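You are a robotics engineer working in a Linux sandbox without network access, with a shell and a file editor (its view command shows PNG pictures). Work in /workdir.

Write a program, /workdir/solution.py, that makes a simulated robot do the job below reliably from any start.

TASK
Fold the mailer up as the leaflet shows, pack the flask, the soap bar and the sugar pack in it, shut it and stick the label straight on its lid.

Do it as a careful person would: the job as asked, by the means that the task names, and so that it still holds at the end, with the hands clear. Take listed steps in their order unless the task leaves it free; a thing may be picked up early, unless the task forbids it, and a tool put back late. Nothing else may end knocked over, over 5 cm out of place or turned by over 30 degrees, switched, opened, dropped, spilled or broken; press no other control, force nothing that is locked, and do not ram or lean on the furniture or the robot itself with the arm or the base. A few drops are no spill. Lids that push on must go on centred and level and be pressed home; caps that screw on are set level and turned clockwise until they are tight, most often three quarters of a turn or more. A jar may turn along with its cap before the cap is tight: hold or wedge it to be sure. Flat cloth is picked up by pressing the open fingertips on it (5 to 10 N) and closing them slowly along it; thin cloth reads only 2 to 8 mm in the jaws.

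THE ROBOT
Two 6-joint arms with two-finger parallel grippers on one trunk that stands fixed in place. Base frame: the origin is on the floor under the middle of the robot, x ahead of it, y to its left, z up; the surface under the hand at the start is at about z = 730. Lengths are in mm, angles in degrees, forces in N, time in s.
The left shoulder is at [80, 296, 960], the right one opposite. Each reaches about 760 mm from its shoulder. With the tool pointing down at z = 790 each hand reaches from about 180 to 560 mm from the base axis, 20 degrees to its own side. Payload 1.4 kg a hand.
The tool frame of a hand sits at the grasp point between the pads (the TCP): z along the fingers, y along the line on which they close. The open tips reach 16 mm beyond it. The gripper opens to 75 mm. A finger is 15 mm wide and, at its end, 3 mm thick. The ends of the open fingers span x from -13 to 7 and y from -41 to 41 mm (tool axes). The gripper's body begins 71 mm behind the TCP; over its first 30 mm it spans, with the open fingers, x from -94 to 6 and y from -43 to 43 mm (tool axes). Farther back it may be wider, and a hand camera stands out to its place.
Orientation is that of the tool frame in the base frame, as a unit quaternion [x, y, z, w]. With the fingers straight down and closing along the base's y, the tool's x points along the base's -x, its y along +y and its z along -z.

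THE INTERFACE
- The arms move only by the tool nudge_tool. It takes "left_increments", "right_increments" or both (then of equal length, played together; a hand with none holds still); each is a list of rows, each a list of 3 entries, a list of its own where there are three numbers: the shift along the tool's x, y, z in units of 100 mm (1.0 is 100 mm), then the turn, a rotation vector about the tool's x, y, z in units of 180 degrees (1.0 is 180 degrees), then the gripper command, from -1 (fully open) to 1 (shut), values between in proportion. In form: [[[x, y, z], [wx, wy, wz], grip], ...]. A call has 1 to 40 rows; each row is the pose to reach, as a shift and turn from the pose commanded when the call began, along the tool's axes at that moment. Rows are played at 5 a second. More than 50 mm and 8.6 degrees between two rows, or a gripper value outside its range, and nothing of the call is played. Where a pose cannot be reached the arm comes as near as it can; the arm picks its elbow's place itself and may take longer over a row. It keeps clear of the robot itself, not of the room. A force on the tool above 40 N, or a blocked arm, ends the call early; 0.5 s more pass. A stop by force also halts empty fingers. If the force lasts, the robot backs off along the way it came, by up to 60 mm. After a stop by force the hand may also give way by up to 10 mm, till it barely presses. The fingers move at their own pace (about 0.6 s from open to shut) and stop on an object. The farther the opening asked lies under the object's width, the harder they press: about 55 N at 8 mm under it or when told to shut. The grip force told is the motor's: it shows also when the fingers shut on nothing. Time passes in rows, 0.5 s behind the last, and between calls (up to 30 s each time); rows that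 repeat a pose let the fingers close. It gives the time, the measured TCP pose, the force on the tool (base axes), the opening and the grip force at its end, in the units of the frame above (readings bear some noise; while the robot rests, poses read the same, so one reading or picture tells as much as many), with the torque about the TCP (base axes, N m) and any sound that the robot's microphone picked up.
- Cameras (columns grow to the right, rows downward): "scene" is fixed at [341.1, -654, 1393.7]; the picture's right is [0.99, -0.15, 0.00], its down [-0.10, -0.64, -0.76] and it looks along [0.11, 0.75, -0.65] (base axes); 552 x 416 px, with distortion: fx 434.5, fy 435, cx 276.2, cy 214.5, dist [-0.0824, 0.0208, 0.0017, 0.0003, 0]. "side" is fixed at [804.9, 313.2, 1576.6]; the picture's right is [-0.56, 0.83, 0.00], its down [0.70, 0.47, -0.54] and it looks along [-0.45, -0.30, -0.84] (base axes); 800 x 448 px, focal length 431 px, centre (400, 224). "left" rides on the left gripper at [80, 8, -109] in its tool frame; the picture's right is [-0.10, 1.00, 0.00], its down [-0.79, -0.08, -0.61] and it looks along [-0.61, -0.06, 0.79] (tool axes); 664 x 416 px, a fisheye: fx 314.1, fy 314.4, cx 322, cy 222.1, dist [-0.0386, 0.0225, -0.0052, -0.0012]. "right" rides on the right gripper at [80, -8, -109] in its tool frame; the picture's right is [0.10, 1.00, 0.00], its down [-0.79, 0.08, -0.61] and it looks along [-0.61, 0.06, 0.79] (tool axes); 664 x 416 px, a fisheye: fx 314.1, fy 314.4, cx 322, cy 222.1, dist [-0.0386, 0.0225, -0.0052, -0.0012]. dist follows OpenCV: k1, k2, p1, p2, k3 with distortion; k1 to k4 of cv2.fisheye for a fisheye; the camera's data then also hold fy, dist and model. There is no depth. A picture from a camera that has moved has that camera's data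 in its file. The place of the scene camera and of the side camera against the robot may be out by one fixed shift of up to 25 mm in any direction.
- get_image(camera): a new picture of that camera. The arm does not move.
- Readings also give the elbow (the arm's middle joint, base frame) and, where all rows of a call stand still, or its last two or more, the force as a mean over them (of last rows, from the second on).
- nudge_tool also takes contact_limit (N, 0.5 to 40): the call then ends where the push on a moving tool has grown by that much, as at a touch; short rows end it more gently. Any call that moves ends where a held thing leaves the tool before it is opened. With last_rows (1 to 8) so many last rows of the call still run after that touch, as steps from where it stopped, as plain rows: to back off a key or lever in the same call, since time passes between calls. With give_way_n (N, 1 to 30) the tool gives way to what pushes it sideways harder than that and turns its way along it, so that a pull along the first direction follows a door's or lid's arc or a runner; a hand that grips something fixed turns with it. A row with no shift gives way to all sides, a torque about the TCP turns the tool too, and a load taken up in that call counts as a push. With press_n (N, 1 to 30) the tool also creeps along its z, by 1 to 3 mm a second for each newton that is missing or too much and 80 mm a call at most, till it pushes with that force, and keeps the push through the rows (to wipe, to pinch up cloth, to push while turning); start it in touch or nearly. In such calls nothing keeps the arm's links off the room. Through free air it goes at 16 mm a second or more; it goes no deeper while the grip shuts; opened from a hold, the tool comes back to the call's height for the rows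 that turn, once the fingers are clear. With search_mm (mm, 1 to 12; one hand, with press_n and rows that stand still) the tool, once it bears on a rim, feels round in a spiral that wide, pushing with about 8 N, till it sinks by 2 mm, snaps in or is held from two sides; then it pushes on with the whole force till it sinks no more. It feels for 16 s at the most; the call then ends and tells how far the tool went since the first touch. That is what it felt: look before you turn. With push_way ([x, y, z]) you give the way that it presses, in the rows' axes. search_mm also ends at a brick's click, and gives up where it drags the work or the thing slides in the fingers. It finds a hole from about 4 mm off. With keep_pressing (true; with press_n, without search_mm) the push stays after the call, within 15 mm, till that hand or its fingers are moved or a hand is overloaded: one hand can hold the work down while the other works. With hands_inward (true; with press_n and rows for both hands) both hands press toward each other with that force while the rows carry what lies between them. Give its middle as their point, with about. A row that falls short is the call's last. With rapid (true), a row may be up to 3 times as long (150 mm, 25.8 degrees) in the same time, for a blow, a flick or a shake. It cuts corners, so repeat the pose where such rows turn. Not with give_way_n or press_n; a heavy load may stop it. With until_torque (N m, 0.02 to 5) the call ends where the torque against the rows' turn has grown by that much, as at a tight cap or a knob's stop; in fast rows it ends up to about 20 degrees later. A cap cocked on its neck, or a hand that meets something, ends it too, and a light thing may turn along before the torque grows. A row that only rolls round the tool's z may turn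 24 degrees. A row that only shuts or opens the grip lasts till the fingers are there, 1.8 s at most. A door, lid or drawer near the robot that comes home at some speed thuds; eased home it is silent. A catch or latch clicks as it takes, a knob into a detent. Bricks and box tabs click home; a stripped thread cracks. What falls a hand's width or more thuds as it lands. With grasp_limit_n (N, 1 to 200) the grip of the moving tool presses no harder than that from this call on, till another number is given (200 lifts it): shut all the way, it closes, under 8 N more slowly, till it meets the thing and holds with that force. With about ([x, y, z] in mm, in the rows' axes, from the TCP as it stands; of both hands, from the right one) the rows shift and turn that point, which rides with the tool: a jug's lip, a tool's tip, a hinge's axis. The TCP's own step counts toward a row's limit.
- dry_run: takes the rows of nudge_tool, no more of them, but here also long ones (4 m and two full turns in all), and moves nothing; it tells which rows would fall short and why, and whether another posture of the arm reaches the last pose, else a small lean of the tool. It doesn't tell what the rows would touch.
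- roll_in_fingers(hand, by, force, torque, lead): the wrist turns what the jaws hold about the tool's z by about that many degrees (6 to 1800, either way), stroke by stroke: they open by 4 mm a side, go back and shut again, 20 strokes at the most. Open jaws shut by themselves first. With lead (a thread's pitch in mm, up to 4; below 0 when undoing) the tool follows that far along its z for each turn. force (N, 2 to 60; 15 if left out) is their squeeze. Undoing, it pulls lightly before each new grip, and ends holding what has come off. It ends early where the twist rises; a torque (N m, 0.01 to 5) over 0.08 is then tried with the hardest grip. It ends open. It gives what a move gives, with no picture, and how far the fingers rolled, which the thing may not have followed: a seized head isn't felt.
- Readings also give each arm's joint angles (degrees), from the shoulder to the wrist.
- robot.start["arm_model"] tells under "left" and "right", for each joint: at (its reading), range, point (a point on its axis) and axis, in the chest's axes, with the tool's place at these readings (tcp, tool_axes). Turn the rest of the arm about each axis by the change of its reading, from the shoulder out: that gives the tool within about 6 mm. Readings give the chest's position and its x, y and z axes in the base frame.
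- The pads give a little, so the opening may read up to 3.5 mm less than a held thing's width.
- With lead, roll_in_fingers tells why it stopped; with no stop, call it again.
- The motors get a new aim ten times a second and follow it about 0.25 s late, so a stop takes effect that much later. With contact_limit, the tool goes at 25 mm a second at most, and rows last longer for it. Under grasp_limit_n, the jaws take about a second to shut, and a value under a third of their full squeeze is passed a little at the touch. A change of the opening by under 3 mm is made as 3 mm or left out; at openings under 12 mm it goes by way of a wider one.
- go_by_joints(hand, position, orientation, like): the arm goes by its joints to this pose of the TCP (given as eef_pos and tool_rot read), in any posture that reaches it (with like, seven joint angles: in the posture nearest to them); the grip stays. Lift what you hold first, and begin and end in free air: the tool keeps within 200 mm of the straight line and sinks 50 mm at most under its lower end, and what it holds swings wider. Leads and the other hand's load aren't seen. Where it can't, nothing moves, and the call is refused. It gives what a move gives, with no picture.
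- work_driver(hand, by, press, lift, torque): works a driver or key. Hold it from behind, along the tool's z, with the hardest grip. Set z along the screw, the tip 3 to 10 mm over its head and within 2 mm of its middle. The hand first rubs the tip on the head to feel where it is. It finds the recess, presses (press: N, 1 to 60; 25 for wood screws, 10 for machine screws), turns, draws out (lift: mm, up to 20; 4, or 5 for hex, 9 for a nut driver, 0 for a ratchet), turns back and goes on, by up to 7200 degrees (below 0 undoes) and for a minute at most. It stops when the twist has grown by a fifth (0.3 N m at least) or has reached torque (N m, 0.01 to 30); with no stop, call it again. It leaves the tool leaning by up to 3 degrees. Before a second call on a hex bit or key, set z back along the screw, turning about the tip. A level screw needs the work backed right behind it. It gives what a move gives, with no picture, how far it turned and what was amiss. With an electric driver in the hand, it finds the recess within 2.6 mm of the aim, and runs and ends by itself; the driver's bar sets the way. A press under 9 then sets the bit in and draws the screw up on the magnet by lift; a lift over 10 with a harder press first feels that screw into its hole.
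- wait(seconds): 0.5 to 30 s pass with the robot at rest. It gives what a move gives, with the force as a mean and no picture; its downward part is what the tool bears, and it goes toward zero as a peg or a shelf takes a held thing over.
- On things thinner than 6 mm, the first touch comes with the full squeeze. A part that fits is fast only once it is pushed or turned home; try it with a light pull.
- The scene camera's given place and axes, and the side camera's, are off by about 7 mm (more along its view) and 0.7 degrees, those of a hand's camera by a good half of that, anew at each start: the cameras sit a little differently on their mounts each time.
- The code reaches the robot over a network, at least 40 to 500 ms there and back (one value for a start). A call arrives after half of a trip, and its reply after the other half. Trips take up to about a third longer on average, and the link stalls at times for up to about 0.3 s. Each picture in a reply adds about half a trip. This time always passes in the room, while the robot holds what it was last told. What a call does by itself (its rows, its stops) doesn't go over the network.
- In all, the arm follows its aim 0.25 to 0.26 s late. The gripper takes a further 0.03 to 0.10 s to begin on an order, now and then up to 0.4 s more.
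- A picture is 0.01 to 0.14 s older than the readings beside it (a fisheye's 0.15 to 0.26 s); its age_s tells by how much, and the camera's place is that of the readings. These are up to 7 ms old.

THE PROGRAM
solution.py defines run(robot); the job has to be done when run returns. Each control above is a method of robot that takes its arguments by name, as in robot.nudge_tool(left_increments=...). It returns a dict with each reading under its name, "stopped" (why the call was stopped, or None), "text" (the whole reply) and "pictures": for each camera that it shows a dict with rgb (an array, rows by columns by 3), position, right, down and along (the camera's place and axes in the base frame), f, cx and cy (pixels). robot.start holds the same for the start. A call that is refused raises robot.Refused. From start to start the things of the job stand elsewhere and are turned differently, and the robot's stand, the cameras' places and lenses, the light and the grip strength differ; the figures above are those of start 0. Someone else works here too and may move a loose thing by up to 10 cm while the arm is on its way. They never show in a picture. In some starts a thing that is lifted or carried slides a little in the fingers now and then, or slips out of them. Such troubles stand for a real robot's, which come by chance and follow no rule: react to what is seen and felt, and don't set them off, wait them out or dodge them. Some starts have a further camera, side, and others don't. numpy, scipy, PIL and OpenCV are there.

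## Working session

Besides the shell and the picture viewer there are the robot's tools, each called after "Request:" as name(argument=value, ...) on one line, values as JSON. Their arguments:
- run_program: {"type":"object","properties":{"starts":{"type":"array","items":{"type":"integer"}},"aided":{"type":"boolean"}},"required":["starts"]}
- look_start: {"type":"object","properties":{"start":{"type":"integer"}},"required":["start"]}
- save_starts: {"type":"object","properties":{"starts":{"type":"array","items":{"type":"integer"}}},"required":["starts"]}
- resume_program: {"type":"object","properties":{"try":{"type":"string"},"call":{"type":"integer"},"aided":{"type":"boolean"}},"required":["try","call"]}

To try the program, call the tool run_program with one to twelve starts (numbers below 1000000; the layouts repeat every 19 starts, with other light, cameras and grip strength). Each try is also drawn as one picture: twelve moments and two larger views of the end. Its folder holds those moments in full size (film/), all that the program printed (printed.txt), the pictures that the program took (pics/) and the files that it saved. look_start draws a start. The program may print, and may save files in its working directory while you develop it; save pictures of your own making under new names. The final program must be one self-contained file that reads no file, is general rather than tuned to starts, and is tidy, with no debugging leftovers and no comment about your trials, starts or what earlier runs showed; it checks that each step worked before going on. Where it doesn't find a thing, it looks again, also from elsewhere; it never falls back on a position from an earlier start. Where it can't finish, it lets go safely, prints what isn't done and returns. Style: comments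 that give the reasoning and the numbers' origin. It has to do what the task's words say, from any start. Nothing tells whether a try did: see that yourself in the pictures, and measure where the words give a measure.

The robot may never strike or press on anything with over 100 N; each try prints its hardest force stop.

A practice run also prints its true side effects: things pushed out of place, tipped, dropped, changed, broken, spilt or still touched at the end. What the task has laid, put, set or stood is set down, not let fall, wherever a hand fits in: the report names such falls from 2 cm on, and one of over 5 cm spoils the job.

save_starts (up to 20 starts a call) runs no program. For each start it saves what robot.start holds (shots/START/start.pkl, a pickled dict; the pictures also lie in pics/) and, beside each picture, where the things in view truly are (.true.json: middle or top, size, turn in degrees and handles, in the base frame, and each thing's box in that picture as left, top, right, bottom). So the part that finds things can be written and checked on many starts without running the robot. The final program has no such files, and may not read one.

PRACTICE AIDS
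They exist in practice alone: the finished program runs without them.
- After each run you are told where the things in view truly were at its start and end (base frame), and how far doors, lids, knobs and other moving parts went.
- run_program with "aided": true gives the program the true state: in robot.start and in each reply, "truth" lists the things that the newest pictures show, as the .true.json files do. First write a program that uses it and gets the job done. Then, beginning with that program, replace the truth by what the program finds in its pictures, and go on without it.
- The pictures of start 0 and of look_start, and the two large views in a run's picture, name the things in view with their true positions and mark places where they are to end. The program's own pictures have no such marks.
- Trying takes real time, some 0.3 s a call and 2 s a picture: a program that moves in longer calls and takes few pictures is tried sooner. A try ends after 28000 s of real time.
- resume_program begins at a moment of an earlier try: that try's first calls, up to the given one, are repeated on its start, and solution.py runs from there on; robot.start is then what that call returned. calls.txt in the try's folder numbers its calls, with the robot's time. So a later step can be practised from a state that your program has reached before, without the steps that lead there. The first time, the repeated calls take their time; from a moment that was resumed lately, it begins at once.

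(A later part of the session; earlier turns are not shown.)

```bash
cd /workdir; python3 - <<'E'
import re
s=open('src/bot.py').read()
s=s.replace("""            if self.reply['stopped'] or 'out of reach' in self.reply['text']:
                return False
        return True
""","""            if self.reply['stopped'] or 'out of reach' in self.reply['text']:
                for hand in commands:       # the robot now holds the pose that it has got to
                    arm = self.arms[hand]
                    arm.told = arm.goal = arm.q
                    arm.push = np.zeros(3)
                return False
        return True

    def settle(self, hand, within=0.8):
        \"\"\"In free air: creep on till the readings put the fingertips where they were sent.\"\"\"
        arm = self.arms[hand]
        for _ in range(3):
            miss = arm.goal - arm.q
            if np.linalg.norm(apply(arm.true_pose(), TIP) - apply(arm.true_pose(arm.goal, 0), TIP)) < within:
                break
            # A joint that has to turn back must first cross its band of friction.
            turning = miss * (arm.told - arm.q) < 0
            step = np.where(np.abs(miss) > 0.08, miss + turning * np.sign(miss) * arm.lag.sum(0) * 0.9, 0)
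            self.send({hand: [arm.told + step] * 2}, {hand: [arm.opening] * 2})
""")
open('src/bot.py','w').write(s)
s=open('src/base.py').read()
s=s.replace("DOWN = np.diag","TIP = np.array([0, 0, 16.0])           # between the fingers' ends, in the tool frame\nDOWN = np.diag")
open('src/base.py','w').write(s)
s=open('src/dev.py').read()
s=s.replace("'chest', 'taken'))","'chest', 'taken', 'stops so far'))").replace("if odd or r['stopped']: s.say('ODD', r['stopped'], odd)","if odd or r['stopped']: s.say('ODD', [o[:130] for o in odd])")
s=s.replace("if s.strict and name != 'dry_run' and 'out of reach' in r['text']: raise RuntimeError('guard')","if s.strict and name != 'dry_run' and ('out of reach' in r['text'] or r['stopped'] and 'contact_limit' not in kw): raise RuntimeError('stop')")
open('src/dev.py','w').write(s)
E
cat >> exp/common.py <<'E'
def sync(d, b, move=5):
    """aided: crease angles from the truth; blank's place uncertain"""
    tr = b.tracker; m = tr.block['mailer']
    for i, sp in ((0, move), (1, move), (5, move / 2)): tr.P[m[i], m[i]] += sp ** 2
    for k, n in enumerate(CREASES):
        t = [v for key, v in d.truth.items() if 'now' in v and TRUE.get(key) == n]
        if t: tr.expect(m[6 + k], t[0]['now'], 0.3)
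TRUE = {'mailer front wall': 'front', 'mailer back wall': 'back', 'mailer lid': 'lid', 'mailer tuck flap': 'tuck'}
for _s in HANDS: TRUE.update({f'mailer {_s} {a}': f'{_s} {c}' for a, c in (('inner wall', 'inner'), ('outer wall', 'outer'), ('wall top', 'top'), ('front ear', 'front ear'), ('back ear', 'back ear'), ('lid wing', 'wing'))})
def locate(d, b, h, move=5):
    p = b.picture(h); sync(d, b, move); n = b.tracker.observe(h, p); x = b.tracker.x[b.tracker.block['mailer'][[0, 1, 5]]]
    d.say('locate', h, n, getattr(p, 'fit', [0, 0])[1], x, d.angles()); return b.tracker.M
E
cat > exp/p15.py <<'E'
def experiment(d):
    b = d.restore(); tr = b.tracker; M = tr.M; L = b.arms['left']
    R = rot('y', -30) @ axes([0, 0, -1], [-1, 0, 0]); s = -np.sign(R[1, 1])
    def P(Y, a, o, Z=3): return hand_at(M, [-55, Y, Z], rot('x', -a) @ R, [5, -s * o / 2, 16])
    def st(tag): d.say(tag, 'w', L.width, 'f', L.squeeze, where(b, 'left', M, [5, -s * L.width / 2, 16]), where(b, 'left', M, [5, s * L.width / 2, 16]), L.force, d.angles())
    def land(Y, a):
        nonlocal M
        b.go('left', P(Y, a, 75, 70), opening=75); M = locate(d, b, 'left')
        b.go('left', P(Y, a, 75, 30), P(Y, a, 75, 9), speed=10); b.settle('left'); st('over'); L.contact = [5, -s * 37.5, 16]
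        b.go('left', P(Y, a, 75), push=[0, 0, -13]); st('down')
    def leave(Y, a, o):
        b.go('left', P(Y, a, 75), opening=[75], speed=6); b.go('left', P(Y, a, 75), push=[0, 0, 0]); b.go('left', P(Y, a, 75, 70)); st('free')
    for n in range(2):
        land(-50, 0)
        b.go('left', P(-50, 0, 68 - 4 * n), opening=0, grasp_limit_n=8, hold=7); st('shut')
        for a in (15, 30, 40, 48):
            b.go('left', P(-50, a, L.width), speed=6); st(a)
        d.mark(f'tilted{n}')
        w = L.width; b.go('left', P(-50, 48, 75), opening=75, hold=3); b.go('left', P(-50, 10, 75), speed=8); leave(-50, 10, 75)
E
python3 tools/build.py p15 34 prised; python3 tools/mock.py
```

```text
resume 034_start12 call 63
mock ok, calls 28
```

Request:
resume_program(try="034_start12", call=63, aided=true)

```text
start 12: the program ran to its end; ended at 222 s after 34 calls; force stops 0; side effects: none; picture: runs/037_start12/film.png
truly, at the start (base frame, mm): mailer middle [333.0, 29.0, 731.0], turned -96.0 degrees; flask middle [311.0, 352.0, 740.0], turned 73.0 degrees; mailer inside top [337.0, 28.0, 733.0], turned -96.0 degrees; soap bar middle [614.0, 364.0, 740.0], turned 105.0 degrees; sugar pack middle [465.0, 290.0, 740.0], turned -25.0 degrees; label middle [519.0, -341.0, 805.0], turned -88.0 degrees; mailer left inner wall middle [355.0, 231.0, 731.0], turned to 0.0 degrees (shut 90.0, open 0.0); mailer right front ear middle [231.0, -87.0, 731.0], turned to -0.0 degrees (shut 90.0, open 0.0); mailer right outer wall middle [318.0, -106.0, 731.0], turned to -0.0 degrees (shut 90.0, open 0.0); mailer front wall middle [243.0, 38.0, 731.0], turned to 0.0 degrees (shut 90.0, open 0.0); mailer left wall top middle [351.0, 197.0, 731.0], turned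 to 0.0 degrees (shut 90.0, open 0.0); mailer right wall top middle [315.0, -140.0, 731.0], turned to 0.0 degrees (shut 90.0, open 0.0); mailer right inner wall middle [311.0, -174.0, 731.0], turned to 0.0 degrees (shut 90.0, open 0.0); mailer left outer wall middle [347.0, 163.0, 731.0], turned to -0.0 degrees (shut 90.0, open 0.0); mailer right back ear middle [408.0, -106.0, 731.0], turned to 0.0 degrees (shut 90.0, open 0.0); mailer back wall middle [423.0, 19.0, 731.0], turned to -0.0 degrees (shut 90.0, open 0.0)
truly, at the end (base frame, mm): mailer middle [352.0, 20.0, 732.0], turned -95.0 degrees; flask middle [311.0, 352.0, 740.0], turned 73.0 degrees; mailer inside top [356.0, 19.0, 733.0], turned -95.0 degrees; soap bar middle [614.0, 364.0, 740.0], turned 105.0 degrees; sugar pack middle [465.0, 290.0, 740.0], turned -25.0 degrees; label middle [519.0, -341.0, 805.0], turned -88.0 degrees; mailer front wall middle [269.0, 27.0, 751.0], turned to 38.8 degrees (shut 90.0, open 0.0); mailer left front ear middle [281.0, 152.0, 750.0], turned to 0.0 degrees (shut 90.0, open 0.0); mailer left outer wall middle [364.0, 154.0, 732.0], turned to 0.1 degrees (shut 90.0, open 0.0); mailer left wall top middle [367.0, 189.0, 732.0], turned to -0.0 degrees (shut 90.0, open 0.0); mailer left inner wall middle [370.0, 223.0, 732.0], turned to -0.0 degrees (shut 90.0, open 0.0); mailer right front ear middle [259.0, -99.0, 750.0], turned to 0.0 degrees (shut 90.0, open 0.0); mailer back wall middle [443.0, 12.0, 732.0], turned to -0.0 degrees (shut 90.0, open 0.0); mailer left back ear middle [452.0, 138.0, 732.0], turned to 0.0 degrees (shut 90.0, open 0.0); mailer right outer wall middle [341.0, -115.0, 732.0], turned to 0.2 degrees (shut 90.0, open 0.0); mailer right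 wall top middle [338.0, -150.0, 732.0], turned to 0.0 degrees (shut 90.0, open 0.0)
truly, parts that move: mailer left inner wall turns from 90 (shut) to 0 (open) degrees: 0 at the start, 0 to 0 on the way, -0 at the end; mailer right front ear turns from 90 (shut) to 0 (open) degrees: -0 at the start, -0 to -0 on the way, 0 at the end; mailer right outer wall turns from 90 (shut) to 0 (open) degrees: -0 at the start, -0 to 0.2 on the way, 0.2 at the end; mailer front wall turns from 90 (shut) to 0 (open) degrees: 0 at the start, 0 to 77.1 on the way, 38.8 at the end; mailer left wall top turns from 90 (shut) to 0 (open) degrees: 0 at the start, 0 to 0 on the way, -0 at the end; mailer right wall top turns from 90 (shut) to 0 (open) degrees: 0 at the start, 0 to 0 on the way, 0 at the end; mailer right inner wall turns from 90 (shut) to 0 (open) degrees: 0 at the start, 0 to 0 on the way, 0 at the end; mailer left outer wall turns from 90 (shut) to 0 (open) degrees: -0 at the start, -0 to 0.1 on the way, 0.1 at the end
```

```bash
cd /workdir; cat runs/037_start12/log.txt | cut -c1-200
```

```text
[65] locate left 253 306 [366.87  22.97 -94.91] M[351.0, 20.0, 732.0] -95.0 t0 fw=13.6
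[69] over w 74.9 f 0.1 [-55.2 -50.4   8.3] [ -55.3 -125.3    8.4] [ 4.  -3.3 -4.4] M[351.0, 20.0, 732.0] -95.0 t0 fw=13.6
[70] down w 74.6 f 0.0 [-59.9 -55.5   2.3] [ -59.6 -130.1    3.6] [-2.   1.7 23.5] M[351.0, 20.0, 732.0] -95.0 t0 fw=13.6
[71] shut w 64.6 f 11.7 [-58.7 -56.9   2.4] [ -58.3 -121.5    4.1] [-6.3  5.4 20.8] M[351.0, 20.0, 732.0] -95.0 t0 fw=14.3
[72] 15 w 63.7 f 6.3 [-58.7 -55.1   3.1] [ -58.4 -116.1   21.2] [-6.1  2.9 18.9] M[351.0, 20.0, 731.0] -95.0 t0 fw=31.0
[73] 30 w 58.6 f 7.6 [-58.8 -57.3   3.5] [ -58.5 -107.4   33.8] [-6.1  2.5 15.2] M[353.0, 20.0, 731.0] -95.0 t0 fw=43.2
[74] 40 w 58.6 f 7.9 [-58.7 -56.7   3. ] [ -58.5 -100.5   41.9] [-6.9  1.8 16.2] M[353.0, 20.0, 731.0] -95.0 t0 fw=53.6
[75] 48 w 58.6 f 7.7 [-58.6 -56.1   2.5] [-58.6 -94.4  46.9] [-9.8  3.8 15.2] M[353.0, 20.0, 731.0] -95.0 t0 fw=61.2
[75] MARK tilted0
[80] free w 74.9 f 0.1 [-53.2 -48.4  72.9] [ -53.2 -122.2   85.7] [-1.8  0.4 -3.3] M[353.0, 20.0, 732.0] -95.0 t0 fw=27.1
[82] locate left 245 300 [367.96  21.03 -95.17] M[353.0, 20.0, 732.0] -95.0 t0 fw=27.1
[86] over w 74.9 f 0.0 [-59.3 -56.9   4.2] [ -59.1 -131.8    5.5] [-4.   3.   2.1] M[353.0, 20.0, 732.0] -95.0 t0 fw=27.1
[87] down w 74.6 f 0.1 [-61.9 -58.2   1.5] [ -61.6 -132.8    3.2] [-2.2  2.3 23. ] M[353.0, 20.0, 732.0] -95.0 t0 fw=27.1
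[88] shut w 57.0 f 8.4 [-60.3 -60.1   2. ] [ -59.9 -117.1    3.8] [-3.6  4.2 18.4] M[352.0, 20.0, 732.0] -95.0 t0 fw=27.4
[89] 15 w 53.8 f 16.6 [-60.1 -60.2   3.5] [ -59.8 -111.6   19.4] [-4.5  2.4 17.6] M[352.0, 20.0, 732.0] -95.0 t0 fw=44.2
[90] 30 w 52.8 f 5.5 [-59.4 -58.8   4.3] [ -59.  -103.6   32.2] [-6.9  3.6 15.7] M[352.0, 20.0, 732.0] -95.0 t0 fw=59.5
[91] 40 w 53.4 f 9.3 [-59.8 -57.9   3.1] [-59.4 -97.8  38.6] [-8.2  3.2 14.8] M[352.0, 20.0, 732.0] -95.0 t0 fw=68.9
[92] 48 w 53.1 f 7.8 [-59.9 -57.6   2.9] [-59.6 -91.9  43.4] [-9.2  4.  16. ] M[352.0, 20.0, 732.0] -95.0 t0 fw=77.1
[92] MARK tilted1
[97] free w 74.9 f 0.1 [-54.1 -49.9  73.5] [ -53.8 -123.7   86.2] [-0.2  1.  -3. ] M[352.0, 20.0, 732.0] -95.0 t0 fw=38.8
[97] MARK end
```

```bash
cd /workdir; python3 - <<'E'
import sys; sys.path.insert(0,'tools')
from lib import *
L=log(37)
for i,(n,k,r,e) in enumerate(L):
    if n=='nudge_tool' and (i+63 in range(66,72) or i+63 in range(81,89)):
        a=e['left']; q=np.array(r['left_joint angles'])[Arm.USED]
        print(i+63,len(k['left_increments']),'told-goal',a['told']-a['goal'],'q-goal',q-a['goal'],'told-q',a['told']-q, r['time'])
E
```

```text
66 10 told-goal [ 0.07  1.25  0.75 -0.75  0.03  0.11] q-goal [ 0.06  0.3   0.19  0.06 -0.07 -0.15] told-q [ 0.    0.95  0.56 -0.81  0.1   0.26] 157.5
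67 2 told-goal [ 0.07 -1.57 -1.06 -0.75  0.03  0.26] q-goal [-0.04 -0.6  -0.01 -0.14 -0.17 -0.05] told-q [ 0.1  -0.96 -1.05 -0.61  0.2   0.3 ] 158.9
68 2 told-goal [ 0.07  1.56 -1.06  0.74  0.2   0.26] q-goal [-0.14  0.4  -0.11  0.06 -0.07 -0.15] told-q [ 0.2   1.16 -0.95  0.68  0.27  0.4 ] 160.3
69 2 told-goal [ 0.2  -1.36  0.67  0.74  0.2   0.4 ] q-goal [ 0.06  0.1  -0.01  0.06 -0.07 -0.05] told-q [ 0.14 -1.46  0.68  0.68  0.27  0.45] 161.7
70 6 told-goal [-0.17  4.11  2.59  4.17  1.54  1.41] q-goal [-0.04 -0.41  0.31  1.35  0.33  0.15] told-q [-0.12  4.53  2.28  2.82  1.21  1.27] 163.9
71 8 told-goal [-0.45  4.14  0.8   4.15  0.42  0.46] q-goal [-0.27 -0.13 -0.19  2.01 -0.27  0.14] told-q [-0.18  4.28  0.99  2.14  0.68  0.32] 166.6
81 5 told-goal [ 0.45 -1.55  0.75 -0.75  0.78  0.7 ] q-goal [ 0.12 -0.4  -0.19  0.18 -0.26  0.41] told-q [ 0.33 -1.15  0.94 -0.93  1.04  0.29] 188.7
83 9 told-goal [ 0.    1.25  0.75 -0.75 -0.61 -0.43] q-goal [ 0.1   0.42  0.25 -0.18  0.2   0.14] told-q [-0.09  0.83  0.5  -0.57 -0.81 -0.57] 192.5
84 2 told-goal [-0.09 -1.69 -1.12  0.78 -0.81 -0.57] q-goal [ 0.1  -0.98 -0.35  0.32  0.2   0.24] told-q [-0.19 -0.71 -0.77  0.46 -1.01 -0.81] 193.9
85 2 told-goal [-0.19  1.81  0.85 -0.89 -1.01 -0.81] q-goal [ 0.1   0.02  0.95  0.02 -0.    0.04] told-q [-0.29  1.79 -0.1  -0.91 -1.01 -0.85] 195.3
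86 2 told-goal [-0.29  1.81 -0.1  -0.89 -1.01 -0.81] q-goal [ 0.1   0.32  0.85 -0.08 -0.    0.14] told-q [-0.39  1.49 -0.95 -0.81 -1.01 -0.95] 196.7
87 6 told-goal [-0.28  4.14  2.52  4.2   1.23  0.54] q-goal [-0.21 -0.57  0.77  1.5   0.3  -0.06] told-q [-0.07  4.71  1.75  2.7   0.93  0.6 ] 198.9
88 8 told-goal [-0.45  4.18  0.82  4.16  0.47  0.47] q-goal [-0.33 -0.14 -0.17  2.46 -0.14  0.14] told-q [-0.12  4.32  1.    1.71  0.61  0.33] 201.6
```

```bash
cd /workdir; python3 - <<'E'
s=open('src/bot.py').read()
i=s.index("    def settle("); j=s.index("    def lead(")
s=s[:i]+'''    def creep(self, hand, T, back, opening=None):
        """Come to a pose in two equal legs from `back` away; the first shows how far each joint trails here."""
        arm = self.arms[hand]
        self.go(hand, pose(back) @ T, opening=opening, hold=0)
        before = arm.goal
        self.go(hand, pose(np.divide(back, 2)) @ T, speed=6)
        for j in np.flatnonzero(np.abs(arm.goal - before) > 0.4):
            forward = arm.goal[j] > before[j]
            arm.lag[int(forward), j] = np.clip((arm.told[j] - arm.q[j]) * (1 if forward else -1), 0.2, 2)
        return self.go(hand, T, speed=6)

'''+s[j:]
open('src/bot.py','w').write(s)
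E
cat >> exp/common.py <<'E'
def fold(d, b, h, name, along, xdir, pitch, behind, tilt, close=None, grip=8, down=12, look=True, open_to=75, first=0, stop=False):
    """single-hand fold of a panel whose parent lies flat; xdir: +-1 along the crease axis"""
    A = b.arms[h]; p = PANELS[name]; ax = p.axis; M = b.tracker.M
    x = xdir * ax; R = from_rotvec(np.cross(x, [0, 0, -1.]) * np.radians(pitch)) @ axes([0, 0, -1], x); s = -np.sign(R[:, 1] @ p.out)
    at = p.at * [1, 1, 0] - p.out * behind + ax * along; cx = 5 if pitch > 5 else -5 if pitch < -5 else 0
    def T(a, o, Z=2): return hand_at(M, at + [0, 0, Z], from_rotvec(ax * np.radians(a)) @ R, [cx, s * o / 2, 16])
    def st(tag):
        i, o = [where(b, h, M, [cx, k * A.width / 2, 16]) - p.at * [1, 1, 0] for k in (s, -s)]
        d.say(f"{tag}: in {i @ p.out:.1f} z{i[2]:.1f} out {o @ p.out:.1f} z{o[2]:.1f} w{A.width} f{A.squeeze} Fz{A.force[2]}", d.angles())
    b.go(h, T(first, open_to, 75), opening=open_to)
    if look: M = locate(d, b, h)
    b.creep(h, T(first, open_to), [0, 0, 36]); st('touch'); A.contact = [cx, s * open_to / 2, 16]
    b.go(h, T(first, open_to), push=[0, 0, -down]); st('down')
    L = np.ptp(p.outline @ p.out[:2]); e = b.tracker.angles[name]; w = min(open_to, behind + L * cs(e)[0])
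    b.go(h, T(first, w), opening=0, grasp_limit_n=grip, hold=6); st('shut')
    for a in np.linspace(0, tilt, 4)[1:]:
        b.go(h, T(a, max(A.width - 3, 3)), speed=6, hold=1); st(round(a))
    if close is not None:
        for w in np.arange(A.width - 10, close - 9, -10):
            w = max(w, close); A.contact = [cx, s * w / 2, 16]
            b.go(h, T(tilt, w), opening=[w], speed=4, hold=3, grasp_limit_n=16); st('close')
    if stop: return
    b.go(h, T(tilt, 50), T(tilt / 2, 75), opening=[50, 75], speed=8); b.go(h, T(tilt / 2, 75), push=[0, 0, 0])
    b.go(h, T(10, 75, 20), T(10, 75, 75)); st('free'); A.contact = TIP
E
cat > exp/p16.py <<'E'
def experiment(d):
    b = d.restore()
    fold(d, b, 'left', 'front', 55, 1, 30, 20, 48, close=12); d.mark('a')
    fold(d, b, 'left', 'front', 55, 1, 30, 45, 48, close=12); d.mark('b')
    b.picture('scene')
E
python3 - <<'E'
import sys; sys.path.insert(0,'tools')
from lib import *
p=PANELS['front']; print(p.axis, rot('y',-30)@np.array([0,0,-1.]), from_rotvec(np.cross(p.axis,[0,0,-1.])*np.radians(30))@[0,0,-1.])
E
python3 tools/build.py p16 37 end; python3 tools/mock.py
```

```text
[-1.  0.  0.] [ 0.5   0.   -0.87] [ 0.5   0.   -0.87]
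resume 037_start12 call 97
    b.go(h, T(a, max(A.width - 3, 3)), speed=6, hold=1); st(round(a))
  File "solution.py", line 706, in go
    return self.move({hand: path}, {} if opening is None else {hand: opening},
                     {} if push is None else {hand: push}, **options)
  File "solution.py", line 689, in move
    raise Failure(f'the {hand} hand cannot reach {T[:3, 3].round()} {q.round()}')
sol.Failure: the left hand cannot reach [346.  82. 744.] [ 26.  74.  58.  86.  48. -72.]
```

```bash
cd /workdir; sed -i "s/55, 1, 30, 45, 48/55, 1, 30, 45, 40/; s/55, 1, 30, 20, 48/55, 1, 30, 20, 45/" exp/p16.py; python3 tools/build.py p16 37 end; python3 tools/mock.py
```

```text
resume 037_start12 call 97
mock ok, calls 27
```

Request:
resume_program(try="037_start12", call=97, aided=true)

```text
start 12: the program ran to its end; ended at 282 s after 27 calls; force stops 0; side effects: none; picture: runs/038_start12/film.png
truly, at the start (base frame, mm): mailer middle [333.0, 29.0, 731.0], turned -96.0 degrees; flask middle [311.0, 352.0, 740.0], turned 73.0 degrees; mailer inside top [337.0, 28.0, 733.0], turned -96.0 degrees; soap bar middle [614.0, 364.0, 740.0], turned 105.0 degrees; sugar pack middle [465.0, 290.0, 740.0], turned -25.0 degrees; label middle [519.0, -341.0, 805.0], turned -88.0 degrees; mailer left inner wall middle [355.0, 231.0, 731.0], turned to 0.0 degrees (shut 90.0, open 0.0); mailer right front ear middle [231.0, -87.0, 731.0], turned to -0.0 degrees (shut 90.0, open 0.0); mailer right outer wall middle [318.0, -106.0, 731.0], turned to -0.0 degrees (shut 90.0, open 0.0); mailer front wall middle [243.0, 38.0, 731.0], turned to 0.0 degrees (shut 90.0, open 0.0); mailer left wall top middle [351.0, 197.0, 731.0], turned to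 0.0 degrees (shut 90.0, open 0.0); mailer right wall top middle [315.0, -140.0, 731.0], turned to 0.0 degrees (shut 90.0, open 0.0); mailer right inner wall middle [311.0, -174.0, 731.0], turned to 0.0 degrees (shut 90.0, open 0.0); mailer left outer wall middle [347.0, 163.0, 731.0], turned to -0.0 degrees (shut 90.0, open 0.0); mailer right back ear middle [408.0, -106.0, 731.0], turned to 0.0 degrees (shut 90.0, open 0.0); mailer back wall middle [423.0, 19.0, 731.0], turned to -0.0 degrees (shut 90.0, open 0.0)
truly, at the end (base frame, mm): mailer middle [385.0, 16.0, 732.0], turned -94.0 degrees; flask middle [311.0, 352.0, 740.0], turned 73.0 degrees; mailer inside top [389.0, 15.0, 733.0], turned -94.0 degrees; soap bar middle [614.0, 364.0, 740.0], turned 105.0 degrees; sugar pack middle [465.0, 290.0, 740.0], turned -25.0 degrees; label middle [519.0, -341.0, 805.0], turned -88.0 degrees; mailer front wall middle [318.0, 21.0, 762.0], turned to 74.8 degrees (shut 90.0, open 0.0); mailer left front ear middle [327.0, 147.0, 761.0], turned to -0.6 degrees (shut 90.0, open 0.0); mailer left outer wall middle [395.0, 150.0, 732.0], turned to 0.1 degrees (shut 90.0, open 0.0); mailer left wall top middle [397.0, 185.0, 732.0], turned to -0.0 degrees (shut 90.0, open 0.0); mailer left inner wall middle [400.0, 219.0, 732.0], turned to 0.0 degrees (shut 90.0, open 0.0); mailer right front ear middle [308.0, -105.0, 761.0], turned to -0.6 degrees (shut 90.0, open 0.0); mailer back wall middle [475.0, 9.0, 732.0], turned to -0.0 degrees (shut 90.0, open 0.0); mailer left back ear middle [483.0, 135.0, 732.0], turned to 0.1 degrees (shut 90.0, open 0.0); mailer right outer wall middle [375.0, -119.0, 732.0], turned to 0.0 degrees (shut 90.0, open 0.0); mailer right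 wall top middle [372.0, -154.0, 732.0], turned to 0.0 degrees (shut 90.0, open 0.0)
truly, parts that move: mailer left inner wall turns from 90 (shut) to 0 (open) degrees: 0 at the start, 0 to 0 on the way, 0 at the end; mailer right front ear turns from 90 (shut) to 0 (open) degrees: -0 at the start, -0.6 to -0 on the way, -0.6 at the end; mailer right outer wall turns from 90 (shut) to 0 (open) degrees: -0 at the start, -0 to 0.2 on the way, 0 at the end; mailer front wall turns from 90 (shut) to 0 (open) degrees: 0 at the start, 0 to 134.4 on the way, 74.8 at the end; mailer left wall top turns from 90 (shut) to 0 (open) degrees: 0 at the start, 0 to 0 on the way, -0 at the end; mailer right wall top turns from 90 (shut) to 0 (open) degrees: 0 at the start, 0 to 0 on the way, 0 at the end; mailer right inner wall turns from 90 (shut) to 0 (open) degrees: 0 at the start, 0 to 0 on the way, 0 at the end; mailer left outer wall turns from 90 (shut) to 0 (open) degrees: -0 at the start, -0 to 0.1 on the way, 0.1 at the end
```

```bash
cd /workdir; cat runs/038_start12/log.txt | cut -c1-200
```

```text
[99] locate left 245 305 [367.13  21.44 -95.07] M[352.0, 20.0, 732.0] -95.0 t0 fw=38.8
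[102] touch: in -17.6 z3.2 out 57.3 z3.3 w74.9 f0.0 Fz3.4 M[352.0, 20.0, 732.0] -95.0 t0 fw=38.8
[103] down: in -16.6 z1.8 out 58.3 z2.1 w74.9 f0.0 Fz10.8 M[352.0, 20.0, 731.0] -95.0 t0 fw=38.8
[104] shut: in -12.5 z1.5 out 38.1 z1.4 w50.6 f2.8 Fz10.3 M[352.0, 20.0, 731.0] -95.0 t0 fw=55.5
[105] 15: in -8.6 z3.0 out 10.6 z7.9 w19.8 f2.1 Fz8.4 M[352.0, 20.0, 731.0] -95.0 t0 fw=93.8
[106] 30: in -4.2 z2.1 out -1.7 z3.6 w2.9 f9.9 Fz10.3 M[352.0, 20.0, 731.0] -95.0 t0 fw=119.5
[107] 45: in -24.8 z2.2 out -21.1 z5.7 w5.1 f10.5 Fz14.3 M[372.0, 14.0, 731.0] -95.0 t0 fw=127.9
[110] free: in -21.5 z77.9 out 52.4 z90.5 w74.9 f0.1 Fz-3.8 M[364.0, 16.0, 732.0] -94.0 t0 fw=70.3
[110] MARK a
[112] locate left 219 317 [378.47  18.02 -94.03] M[364.0, 16.0, 732.0] -94.0 t0 fw=70.3
[115] touch: in -42.3 z2.9 out 32.3 z3.3 w74.6 f0.1 Fz5.3 M[365.0, 16.0, 731.0] -94.0 t0 fw=70.3
[116] down: in -41.7 z1.8 out 33.2 z2.6 w74.9 f0.1 Fz12.8 M[365.0, 16.0, 731.0] -94.0 t0 fw=70.3
[117] shut: in -37.8 z1.3 out 6.9 z1.0 w44.8 f0.6 Fz15.5 M[364.0, 16.0, 731.0] -94.0 t0 fw=85.4
[118] 13: in -37.8 z2.3 out -2.4 z11.4 w36.5 f5.5 Fz12.9 M[364.0, 16.0, 731.0] -94.0 t0 fw=107.1
[119] 27: in -28.5 z3.0 out -10.4 z13.2 w20.8 f1.6 Fz11.0 M[366.0, 16.0, 731.0] -94.0 t0 fw=120.2
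[120] 40: in -18.1 z1.5 out -16.1 z3.6 w2.9 f9.5 Fz11.1 M[374.0, 16.0, 731.0] -94.0 t0 fw=134.4 lfe=-0.4 rfe=-0.4
[123] free: in -45.7 z77.9 out 28.1 z91.0 w74.9 f0.0 Fz-3.6 M[385.0, 16.0, 732.0] -94.0 t0 fw=74.8 lfe=-0.6 rfe=-0.6
[123] MARK b
[124] MARK end
```

```bash
cd /workdir
cat >> exp/common.py <<'E'
def frame(b, name, along, xdir, pitch, behind):
    p = PANELS[name]; ax = p.axis; x = xdir * ax
    R = from_rotvec(np.cross(x, [0, 0, -1.]) * np.radians(pitch)) @ axes([0, 0, -1], x); s = -np.sign(R[:, 1] @ p.out)
    at = p.at * [1, 1, 0] - p.out * behind + ax * along; cx = 5 if pitch > 5 else -5 if pitch < -5 else 0
    def T(a, o, Z=2): return hand_at(b.tracker.M, at + [0, 0, Z], from_rotvec(ax * np.radians(a)) @ R, [cx, s * o / 2, 16])
    def tips(h):
        i, o = [where(b, h, b.tracker.M, [cx, k * b.arms[h].width / 2, 16]) - p.at * [1, 1, 0] for k in (s, -s)]
        return f"({i @ p.out:.1f},{i[2]:.1f}|{o @ p.out:.1f},{o[2]:.1f} f{b.arms[h].squeeze})"
    return T, tips, lambda o: [cx, s * o / 2, 16]
def now(d, name):
    return [v['now'] for k, v in d.truth.items() if TRUE.get(k) == name][0]
E
cat > exp/p17.py <<'E'
def first(d, b, h, name, along, xdir, pitch, behind, L, grip, a0=-3, top=35, speed=10, down=12):
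    A = b.arms[h]; T, tips, c = frame(b, name, along, xdir, pitch, behind); o = []
    b.go(h, T(0, 75, 75), opening=75); locate(d, b, h, 3)
    b.creep(h, T(a0, 75), [0, 0, 36]); A.contact = c(55)
    b.go(h, T(a0, 75), push=[0, 0, -down]); o.append(tips(h))
    b.go(h, T(a0, L + behind), opening=L + behind - 14, grasp_limit_n=grip, hold=6); o.append(tips(h)); w = A.width; A.contact = c(w)
    b.go(h, T(top, w - 2), speed=speed, hold=1); o += [tips(h), now(d, name)]
    b.go(h, T(top, 75), opening=75); b.go(h, T(10, 75), push=[0, 0, 0]); b.go(h, T(0, 75, 75)); A.contact = TIP
    d.say(name, 'pitch', pitch, 'grip', grip, *o, 'rest', now(d, name))
def experiment(d):
    b = d.restore()
    b.go('left', pose([420, 200, 900], ori(0)))
    first(d, b, 'left', 'left back ear', 85, -1, 0, 10, 56.5, 8)
    first(d, b, 'left', 'left wing', 194, -1, 30, 10, 55.7, 8)
    first(d, b, 'left', 'left top', 0, -1, 0, 1, 70.5, 8)
    b.go('left', pose([300, 380, 950], ori(0))); b.go('right', pose([420, -150, 900], ori(0)))
    first(d, b, 'right', 'right back ear', -85, 1, 0, 10, 56.5, 4)
    first(d, b, 'right', 'right wing', -194, 1, 0, 10, 55.7, 18)
    first(d, b, 'right', 'right top', 0, 1, 30, 1, 70.5, 4)
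E
python3 - <<'E'
import sys; sys.path.insert(0,'tools')
from lib import *
print(PANELS['left back ear'].axis,PANELS['right back ear'].axis)
E
python3 tools/build.py p17 7 cal; python3 tools/mock.py
```

```text
[ 0.  1. -0.] [ 0. -1.  0.]
resume 007_start12 call 32
  File "solution.py", line 904, in experiment
    first(d, b, 'left', 'left back ear', 85, -1, 0, 10, 56.5, 8)
  File "solution.py", line 898, in first
    b.go(h, T(top, w - 2), speed=speed, hold=1); o += [tips(h), now(d, name)]
  File "solution.py", line 891, in now
    return [v['now'] for k, v in d.truth.items() if TRUE.get(k) == name][0]
IndexError: list index out of range
```

```bash
cd /workdir; sed -i "s/    return \[v\['now'\] for k, v in d.truth.items() if TRUE.get(k) == name\]\[0\]/    return ([v['now'] for k, v in d.truth.items() if TRUE.get(k) == name] + [-99])[0]/" exp/common.py
sed -i "s/'left top', 0, -1, 0, 1, 70.5, 8/'left inner', 0, -1, 0, 6, 63.7, 8/; s/'right top', 0, 1, 30, 1, 70.5, 4/'right inner', 0, 1, 30, 6, 63.7, 4/" exp/p17.py; python3 tools/build.py p17 7 cal; python3 tools/mock.py
```

```text
resume 007_start12 call 32
    b.go(h, T(top, w - 2), speed=speed, hold=1); o += [tips(h), now(d, name)]
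  File "solution.py", line 706, in go
    return self.move({hand: path}, {} if opening is None else {hand: opening},
                     {} if push is None else {hand: push}, **options)
  File "solution.py", line 689, in move
    raise Failure(f'the {hand} hand cannot reach {T[:3, 3].round()} {q.round()}')
sol.Failure: the right hand cannot reach [415. -81. 758.] [ 38.  80.  32.  86. 114.  46.]
```

```bash
cd /workdir; sed -i "s/'right wing', -194, 1, 0, 10, 55.7, 18)/'right wing', -194, 1, 0, 10, 55.7, 18, top=22)/" exp/p17.py; python3 tools/build.py p17 7 cal; python3 tools/mock.py
```

```text
resume 007_start12 call 32
    b.go(h, T(top, w - 2), speed=speed, hold=1); o += [tips(h), now(d, name)]
  File "solution.py", line 706, in go
    return self.move({hand: path}, {} if opening is None else {hand: opening},
                     {} if push is None else {hand: push}, **options)
  File "solution.py", line 689, in move
    raise Failure(f'the {hand} hand cannot reach {T[:3, 3].round()} {q.round()}')
sol.Failure: the right hand cannot reach [415. -81. 758.] [ 38.  80.  32.  86. 114.  46.]
```

```bash
cd /workdir; sed -i "s/'right back ear', -85, 1, 0, 10, 56.5, 4)/'right back ear', -85, 1, 15, 10, 56.5, 4, top=30)/; s/'right wing', -194, 1, 0, 10, 55.7, 18, top=22)/'right wing', -194, 1, 30, 10, 55.7, 18, top=30)/;  s/'right inner', 0, 1, 30, 6, 63.7, 4)/'right inner', 0, 1, 0, 6, 63.7, 4)/" exp/p17.py; python3 tools/build.py p17 7 cal; python3 tools/mock.py
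```

```text
resume 007_start12 call 32
mock ok, calls 69
```

Request:
resume_program(try="007_start12", call=32, aided=true)

```text
start 12: the program ran to its end; ended at 228 s after 69 calls; force stops 0; side effects: none; picture: runs/039_start12/film.png
truly, at the start (base frame, mm): mailer middle [333.0, 29.0, 731.0], turned -96.0 degrees; flask middle [311.0, 352.0, 740.0], turned 73.0 degrees; mailer inside top [337.0, 28.0, 733.0], turned -96.0 degrees; soap bar middle [614.0, 364.0, 740.0], turned 105.0 degrees; sugar pack middle [465.0, 290.0, 740.0], turned -25.0 degrees; label middle [519.0, -341.0, 805.0], turned -88.0 degrees; mailer left inner wall middle [355.0, 231.0, 731.0], turned to 0.0 degrees (shut 90.0, open 0.0); mailer right front ear middle [231.0, -87.0, 731.0], turned to -0.0 degrees (shut 90.0, open 0.0); mailer right outer wall middle [318.0, -106.0, 731.0], turned to -0.0 degrees (shut 90.0, open 0.0); mailer front wall middle [243.0, 38.0, 731.0], turned to 0.0 degrees (shut 90.0, open 0.0); mailer left wall top middle [351.0, 197.0, 731.0], turned to 0.0 degrees (shut 90.0, open 0.0); mailer right wall top middle [315.0, -140.0, 731.0], turned to 0.0 degrees (shut 90.0, open 0.0); mailer right inner wall middle [311.0, -174.0, 731.0], turned to 0.0 degrees (shut 90.0, open 0.0); mailer left outer wall middle [347.0, 163.0, 731.0], turned to -0.0 degrees (shut 90.0, open 0.0); mailer right back ear middle [408.0, -106.0, 731.0], turned to 0.0 degrees (shut 90.0, open 0.0); mailer back wall middle [423.0, 19.0, 731.0], turned to -0.0 degrees (shut 90.0, open 0.0)
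truly, at the end (base frame, mm): mailer middle [337.0, 25.0, 732.0], turned -97.0 degrees; flask middle [311.0, 352.0, 740.0], turned 73.0 degrees; mailer inside top [341.0, 25.0, 733.0], turned -97.0 degrees; soap bar middle [614.0, 364.0, 740.0], turned 105.0 degrees; sugar pack middle [465.0, 290.0, 740.0], turned -25.0 degrees; label middle [519.0, -341.0, 805.0], turned -88.0 degrees; mailer right inner wall middle [314.0, -178.0, 732.0], turned to 0.1 degrees (shut 90.0, open 0.0); mailer right wall top middle [318.0, -144.0, 732.0], turned to 0.1 degrees (shut 90.0, open 0.0); mailer right outer wall middle [321.0, -109.0, 732.0], turned to -0.0 degrees (shut 90.0, open 0.0); mailer right front ear middle [234.0, -90.0, 732.0], turned to 0.0 degrees (shut 90.0, open 0.0); mailer right back ear middle [411.0, -110.0, 732.0], turned to 0.1 degrees (shut 90.0, open 0.0); mailer right lid wing middle [503.0, -109.0, 736.0], turned to 12.3 degrees (shut 90.0, open 0.0); mailer front wall middle [247.0, 35.0, 732.0], turned to 0.0 degrees (shut 90.0, open 0.0); mailer back wall middle [427.0, 15.0, 732.0], turned to -0.0 degrees (shut 90.0, open 0.0); mailer left inner wall middle [360.0, 227.0, 738.0], turned to 12.1 degrees (shut 90.0, open 0.0); mailer lid middle [515.0, 5.0, 732.0], turned to 0.0 degrees (shut 90.0, open 0.0)
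truly, parts that move: mailer left inner wall turns from 90 (shut) to 0 (open) degrees: 0 at the start, 0 to 34.8 on the way, 12.1 at the end; mailer right front ear turns from 90 (shut) to 0 (open) degrees: -0 at the start, -0 to -0 on the way, 0 at the end; mailer right outer wall turns from 90 (shut) to 0 (open) degrees: -0 at the start, -0 to 0.1 on the way, -0 at the end; mailer front wall turns from 90 (shut) to 0 (open) degrees: 0 at the start, 0 to 0 on the way, 0 at the end; mailer left wall top turns from 90 (shut) to 0 (open) degrees: 0 at the start, -0.4 to 3.3 on the way, -0.4 at the end; mailer right wall top turns from 90 (shut) to 0 (open) degrees: 0 at the start, 0 to 0.1 on the way, 0.1 at the end; mailer right inner wall turns from 90 (shut) to 0 (open) degrees: 0 at the start, 0 to 0.1 on the way, 0.1 at the end; mailer left outer wall turns from 90 (shut) to 0 (open) degrees: -0 at the start, -0.1 to -0 on the way, 0 at the end
```

```bash
cd /workdir; cat runs/039_start12/log.txt | cut -c1-200
```

```text
[35] locate left 220 339 [341.78  31.89 -96.21] M[333.0, 29.0, 731.0] -96.0 t0 
[44] left back ear pitch 0 grip 8 (-9.2,2.5|65.6,-0.0 f0.0) (-6.9,2.3|59.3,-0.0 f8.4) (-8.4,3.6|35.6,33.8 f0.1) 5.0 rest 5.0
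[46] locate left 129 136 [341.32  32.94 -96.16] M[333.0, 30.0, 732.0] -96.0 t0 lbe=5.0
[55] left wing pitch 30 grip 8 (-7.4,2.4|67.5,-0.0 f0.0) (-4.4,1.4|58.9,-0.7 f6.2) (2.1,3.9|43.5,34.1 f0.9) 38.8 rest 15.5
[57] locate left 298 441 [345.27  34.   -96.3 ] M[335.0, 30.0, 732.0] -97.0 t0 lbe=5.0 llw=15.5
[66] left inner pitch 0 grip 8 (-5.3,4.0|69.5,0.7 f0.1) (0.1,3.2|63.5,0.6 f7.7) (0.1,4.6|46.6,38.1 f5.3) 34.8 rest 12.1
[70] locate right 236 328 [344.11  32.07 -96.52] M[336.0, 28.0, 732.0] -96.0 t0 
[79] right back ear pitch 15 grip 4 (-8.1,3.7|66.4,0.5 f0.0) (-6.1,2.3|63.2,-0.3 f3.0) (-7.4,3.0|38.1,27.7 f0.1) 0.0 rest 0.0
[81] locate right 128 137 [342.98  30.05 -96.56] M[336.0, 26.0, 732.0] -97.0 t0 llw=15.5
[90] right wing pitch 30 grip 18 (-7.8,3.2|66.8,0.1 f0.1) (-1.4,1.5|57.2,-0.3 f12.7) (1.5,2.1|45.9,28.7 f2.7) 34.5 rest 12.3
[92] locate right 292 433 [345.4   28.72 -96.31] M[337.0, 25.0, 732.0] -96.0 t0 liw=12.1 lwt=-0.4 rlw=12.3
[101] right inner pitch 0 grip 4 (-5.9,3.8|68.6,0.3 f0.1) (-1.7,2.0|67.1,-0.5 f2.8) (-4.2,2.0|42.3,33.3 f0.1) 0.1 rest 0.1
[101] MARK end
```

```bash
cd /workdir
python3 - <<'E'
import sys; sys.path.insert(0,'tools')
from lib import *
for st in (12,3):
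  s=pickle.load(open(f'shots/{st}/start.pkl','rb'))
  for h in HANDS:
    A=Arm(s,h); print(h,A.range.tolist())
    T,p,a=A.chain(np.array([0,0,90,0,90,0.])); print(np.c_[p,a].round(2)); print(T.round(2))
E
```

```text
left [[-148.0, 173.0], [-88.0, 118.0], [2.0, 175.0], [-88.0, 88.0], [2.0, 178.0], [-118.0, 118.0]]
[[  60.    299.9   919.      0.      0.     -1.  ]
 [  79.98  299.92  959.9     0.      1.      0.  ]
 [  80.01  299.92 1223.95    0.      1.      0.  ]
 [ 324.93  299.92 1283.96    0.      1.     -0.  ]
 [ 399.02  299.91 1323.54    0.     -0.      1.  ]
 [ 434.23  299.87 1283.99   -1.      0.      0.  ]]
[[  -0.      0.      1.    565.25]
 [  -0.      1.     -0.    299.87]
 [  -1.     -0.     -0.   1239.96]
 [   0.      0.      0.      1.  ]]
right [[-148.0, 173.0], [-88.0, 118.0], [2.0, 175.0], [-88.0, 88.0], [2.0, 178.0], [-118.0, 118.0]]
[[  60.   -300.1   919.      0.      0.      1.  ]
 [  80.01 -300.09  959.9    -0.      1.      0.  ]
 [  80.05 -300.07 1223.91   -0.      1.      0.  ]
 [ 325.03 -300.12 1283.86   -0.      1.      0.  ]
 [ 398.97 -300.11 1323.38   -0.     -0.     -1.  ]
 [ 434.33 -300.08 1283.88    1.      0.     -0.  ]]
[[  -0.     -0.      1.    565.34]
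 [  -0.      1.      0.   -300.14]
 [  -1.     -0.     -0.   1239.89]
 [   0.      0.      0.      1.  ]]
left [[-148.0, 173.0], [-88.0, 118.0], [2.0, 175.0], [-88.0, 88.0], [2.0, 178.0], [-118.0, 118.0]]
[[  60.1   300.1   919.      0.      0.     -1.  ]
 [  80.06  300.06  959.9     0.      1.      0.  ]
 [  80.07  300.06 1223.87    0.      1.      0.  ]
 [ 325.05  300.08 1283.94    0.      1.      0.  ]
 [ 399.05  300.1  1323.47   -0.      0.      1.  ]
 [ 434.36  300.1  1283.99   -1.      0.     -0.  ]]
[[   0.      0.      1.    565.4 ]
 [  -0.      1.     -0.    300.12]
 [  -1.     -0.      0.   1239.98]
 [   0.      0.      0.      1.  ]]
right [[-148.0, 173.0], [-88.0, 118.0], [2.0, 175.0], [-88.0, 88.0], [2.0, 178.0], [-118.0, 118.0]]
[[  60.1  -299.9   919.      0.      0.      1.  ]
 [  80.13 -299.84  959.9    -0.      1.      0.  ]
 [  80.09 -299.84 1223.91   -0.      1.     -0.  ]
 [ 325.13 -299.83 1283.87   -0.      1.     -0.  ]
 [ 399.06 -299.84 1323.36    0.      0.     -1.  ]
 [ 434.43 -299.85 1283.89    1.      0.      0.  ]]
[[   0.     -0.      1.    565.43]
 [  -0.      1.      0.   -299.91]
 [  -1.     -0.      0.   1239.87]
 [   0.      0.      0.      1.  ]]
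```

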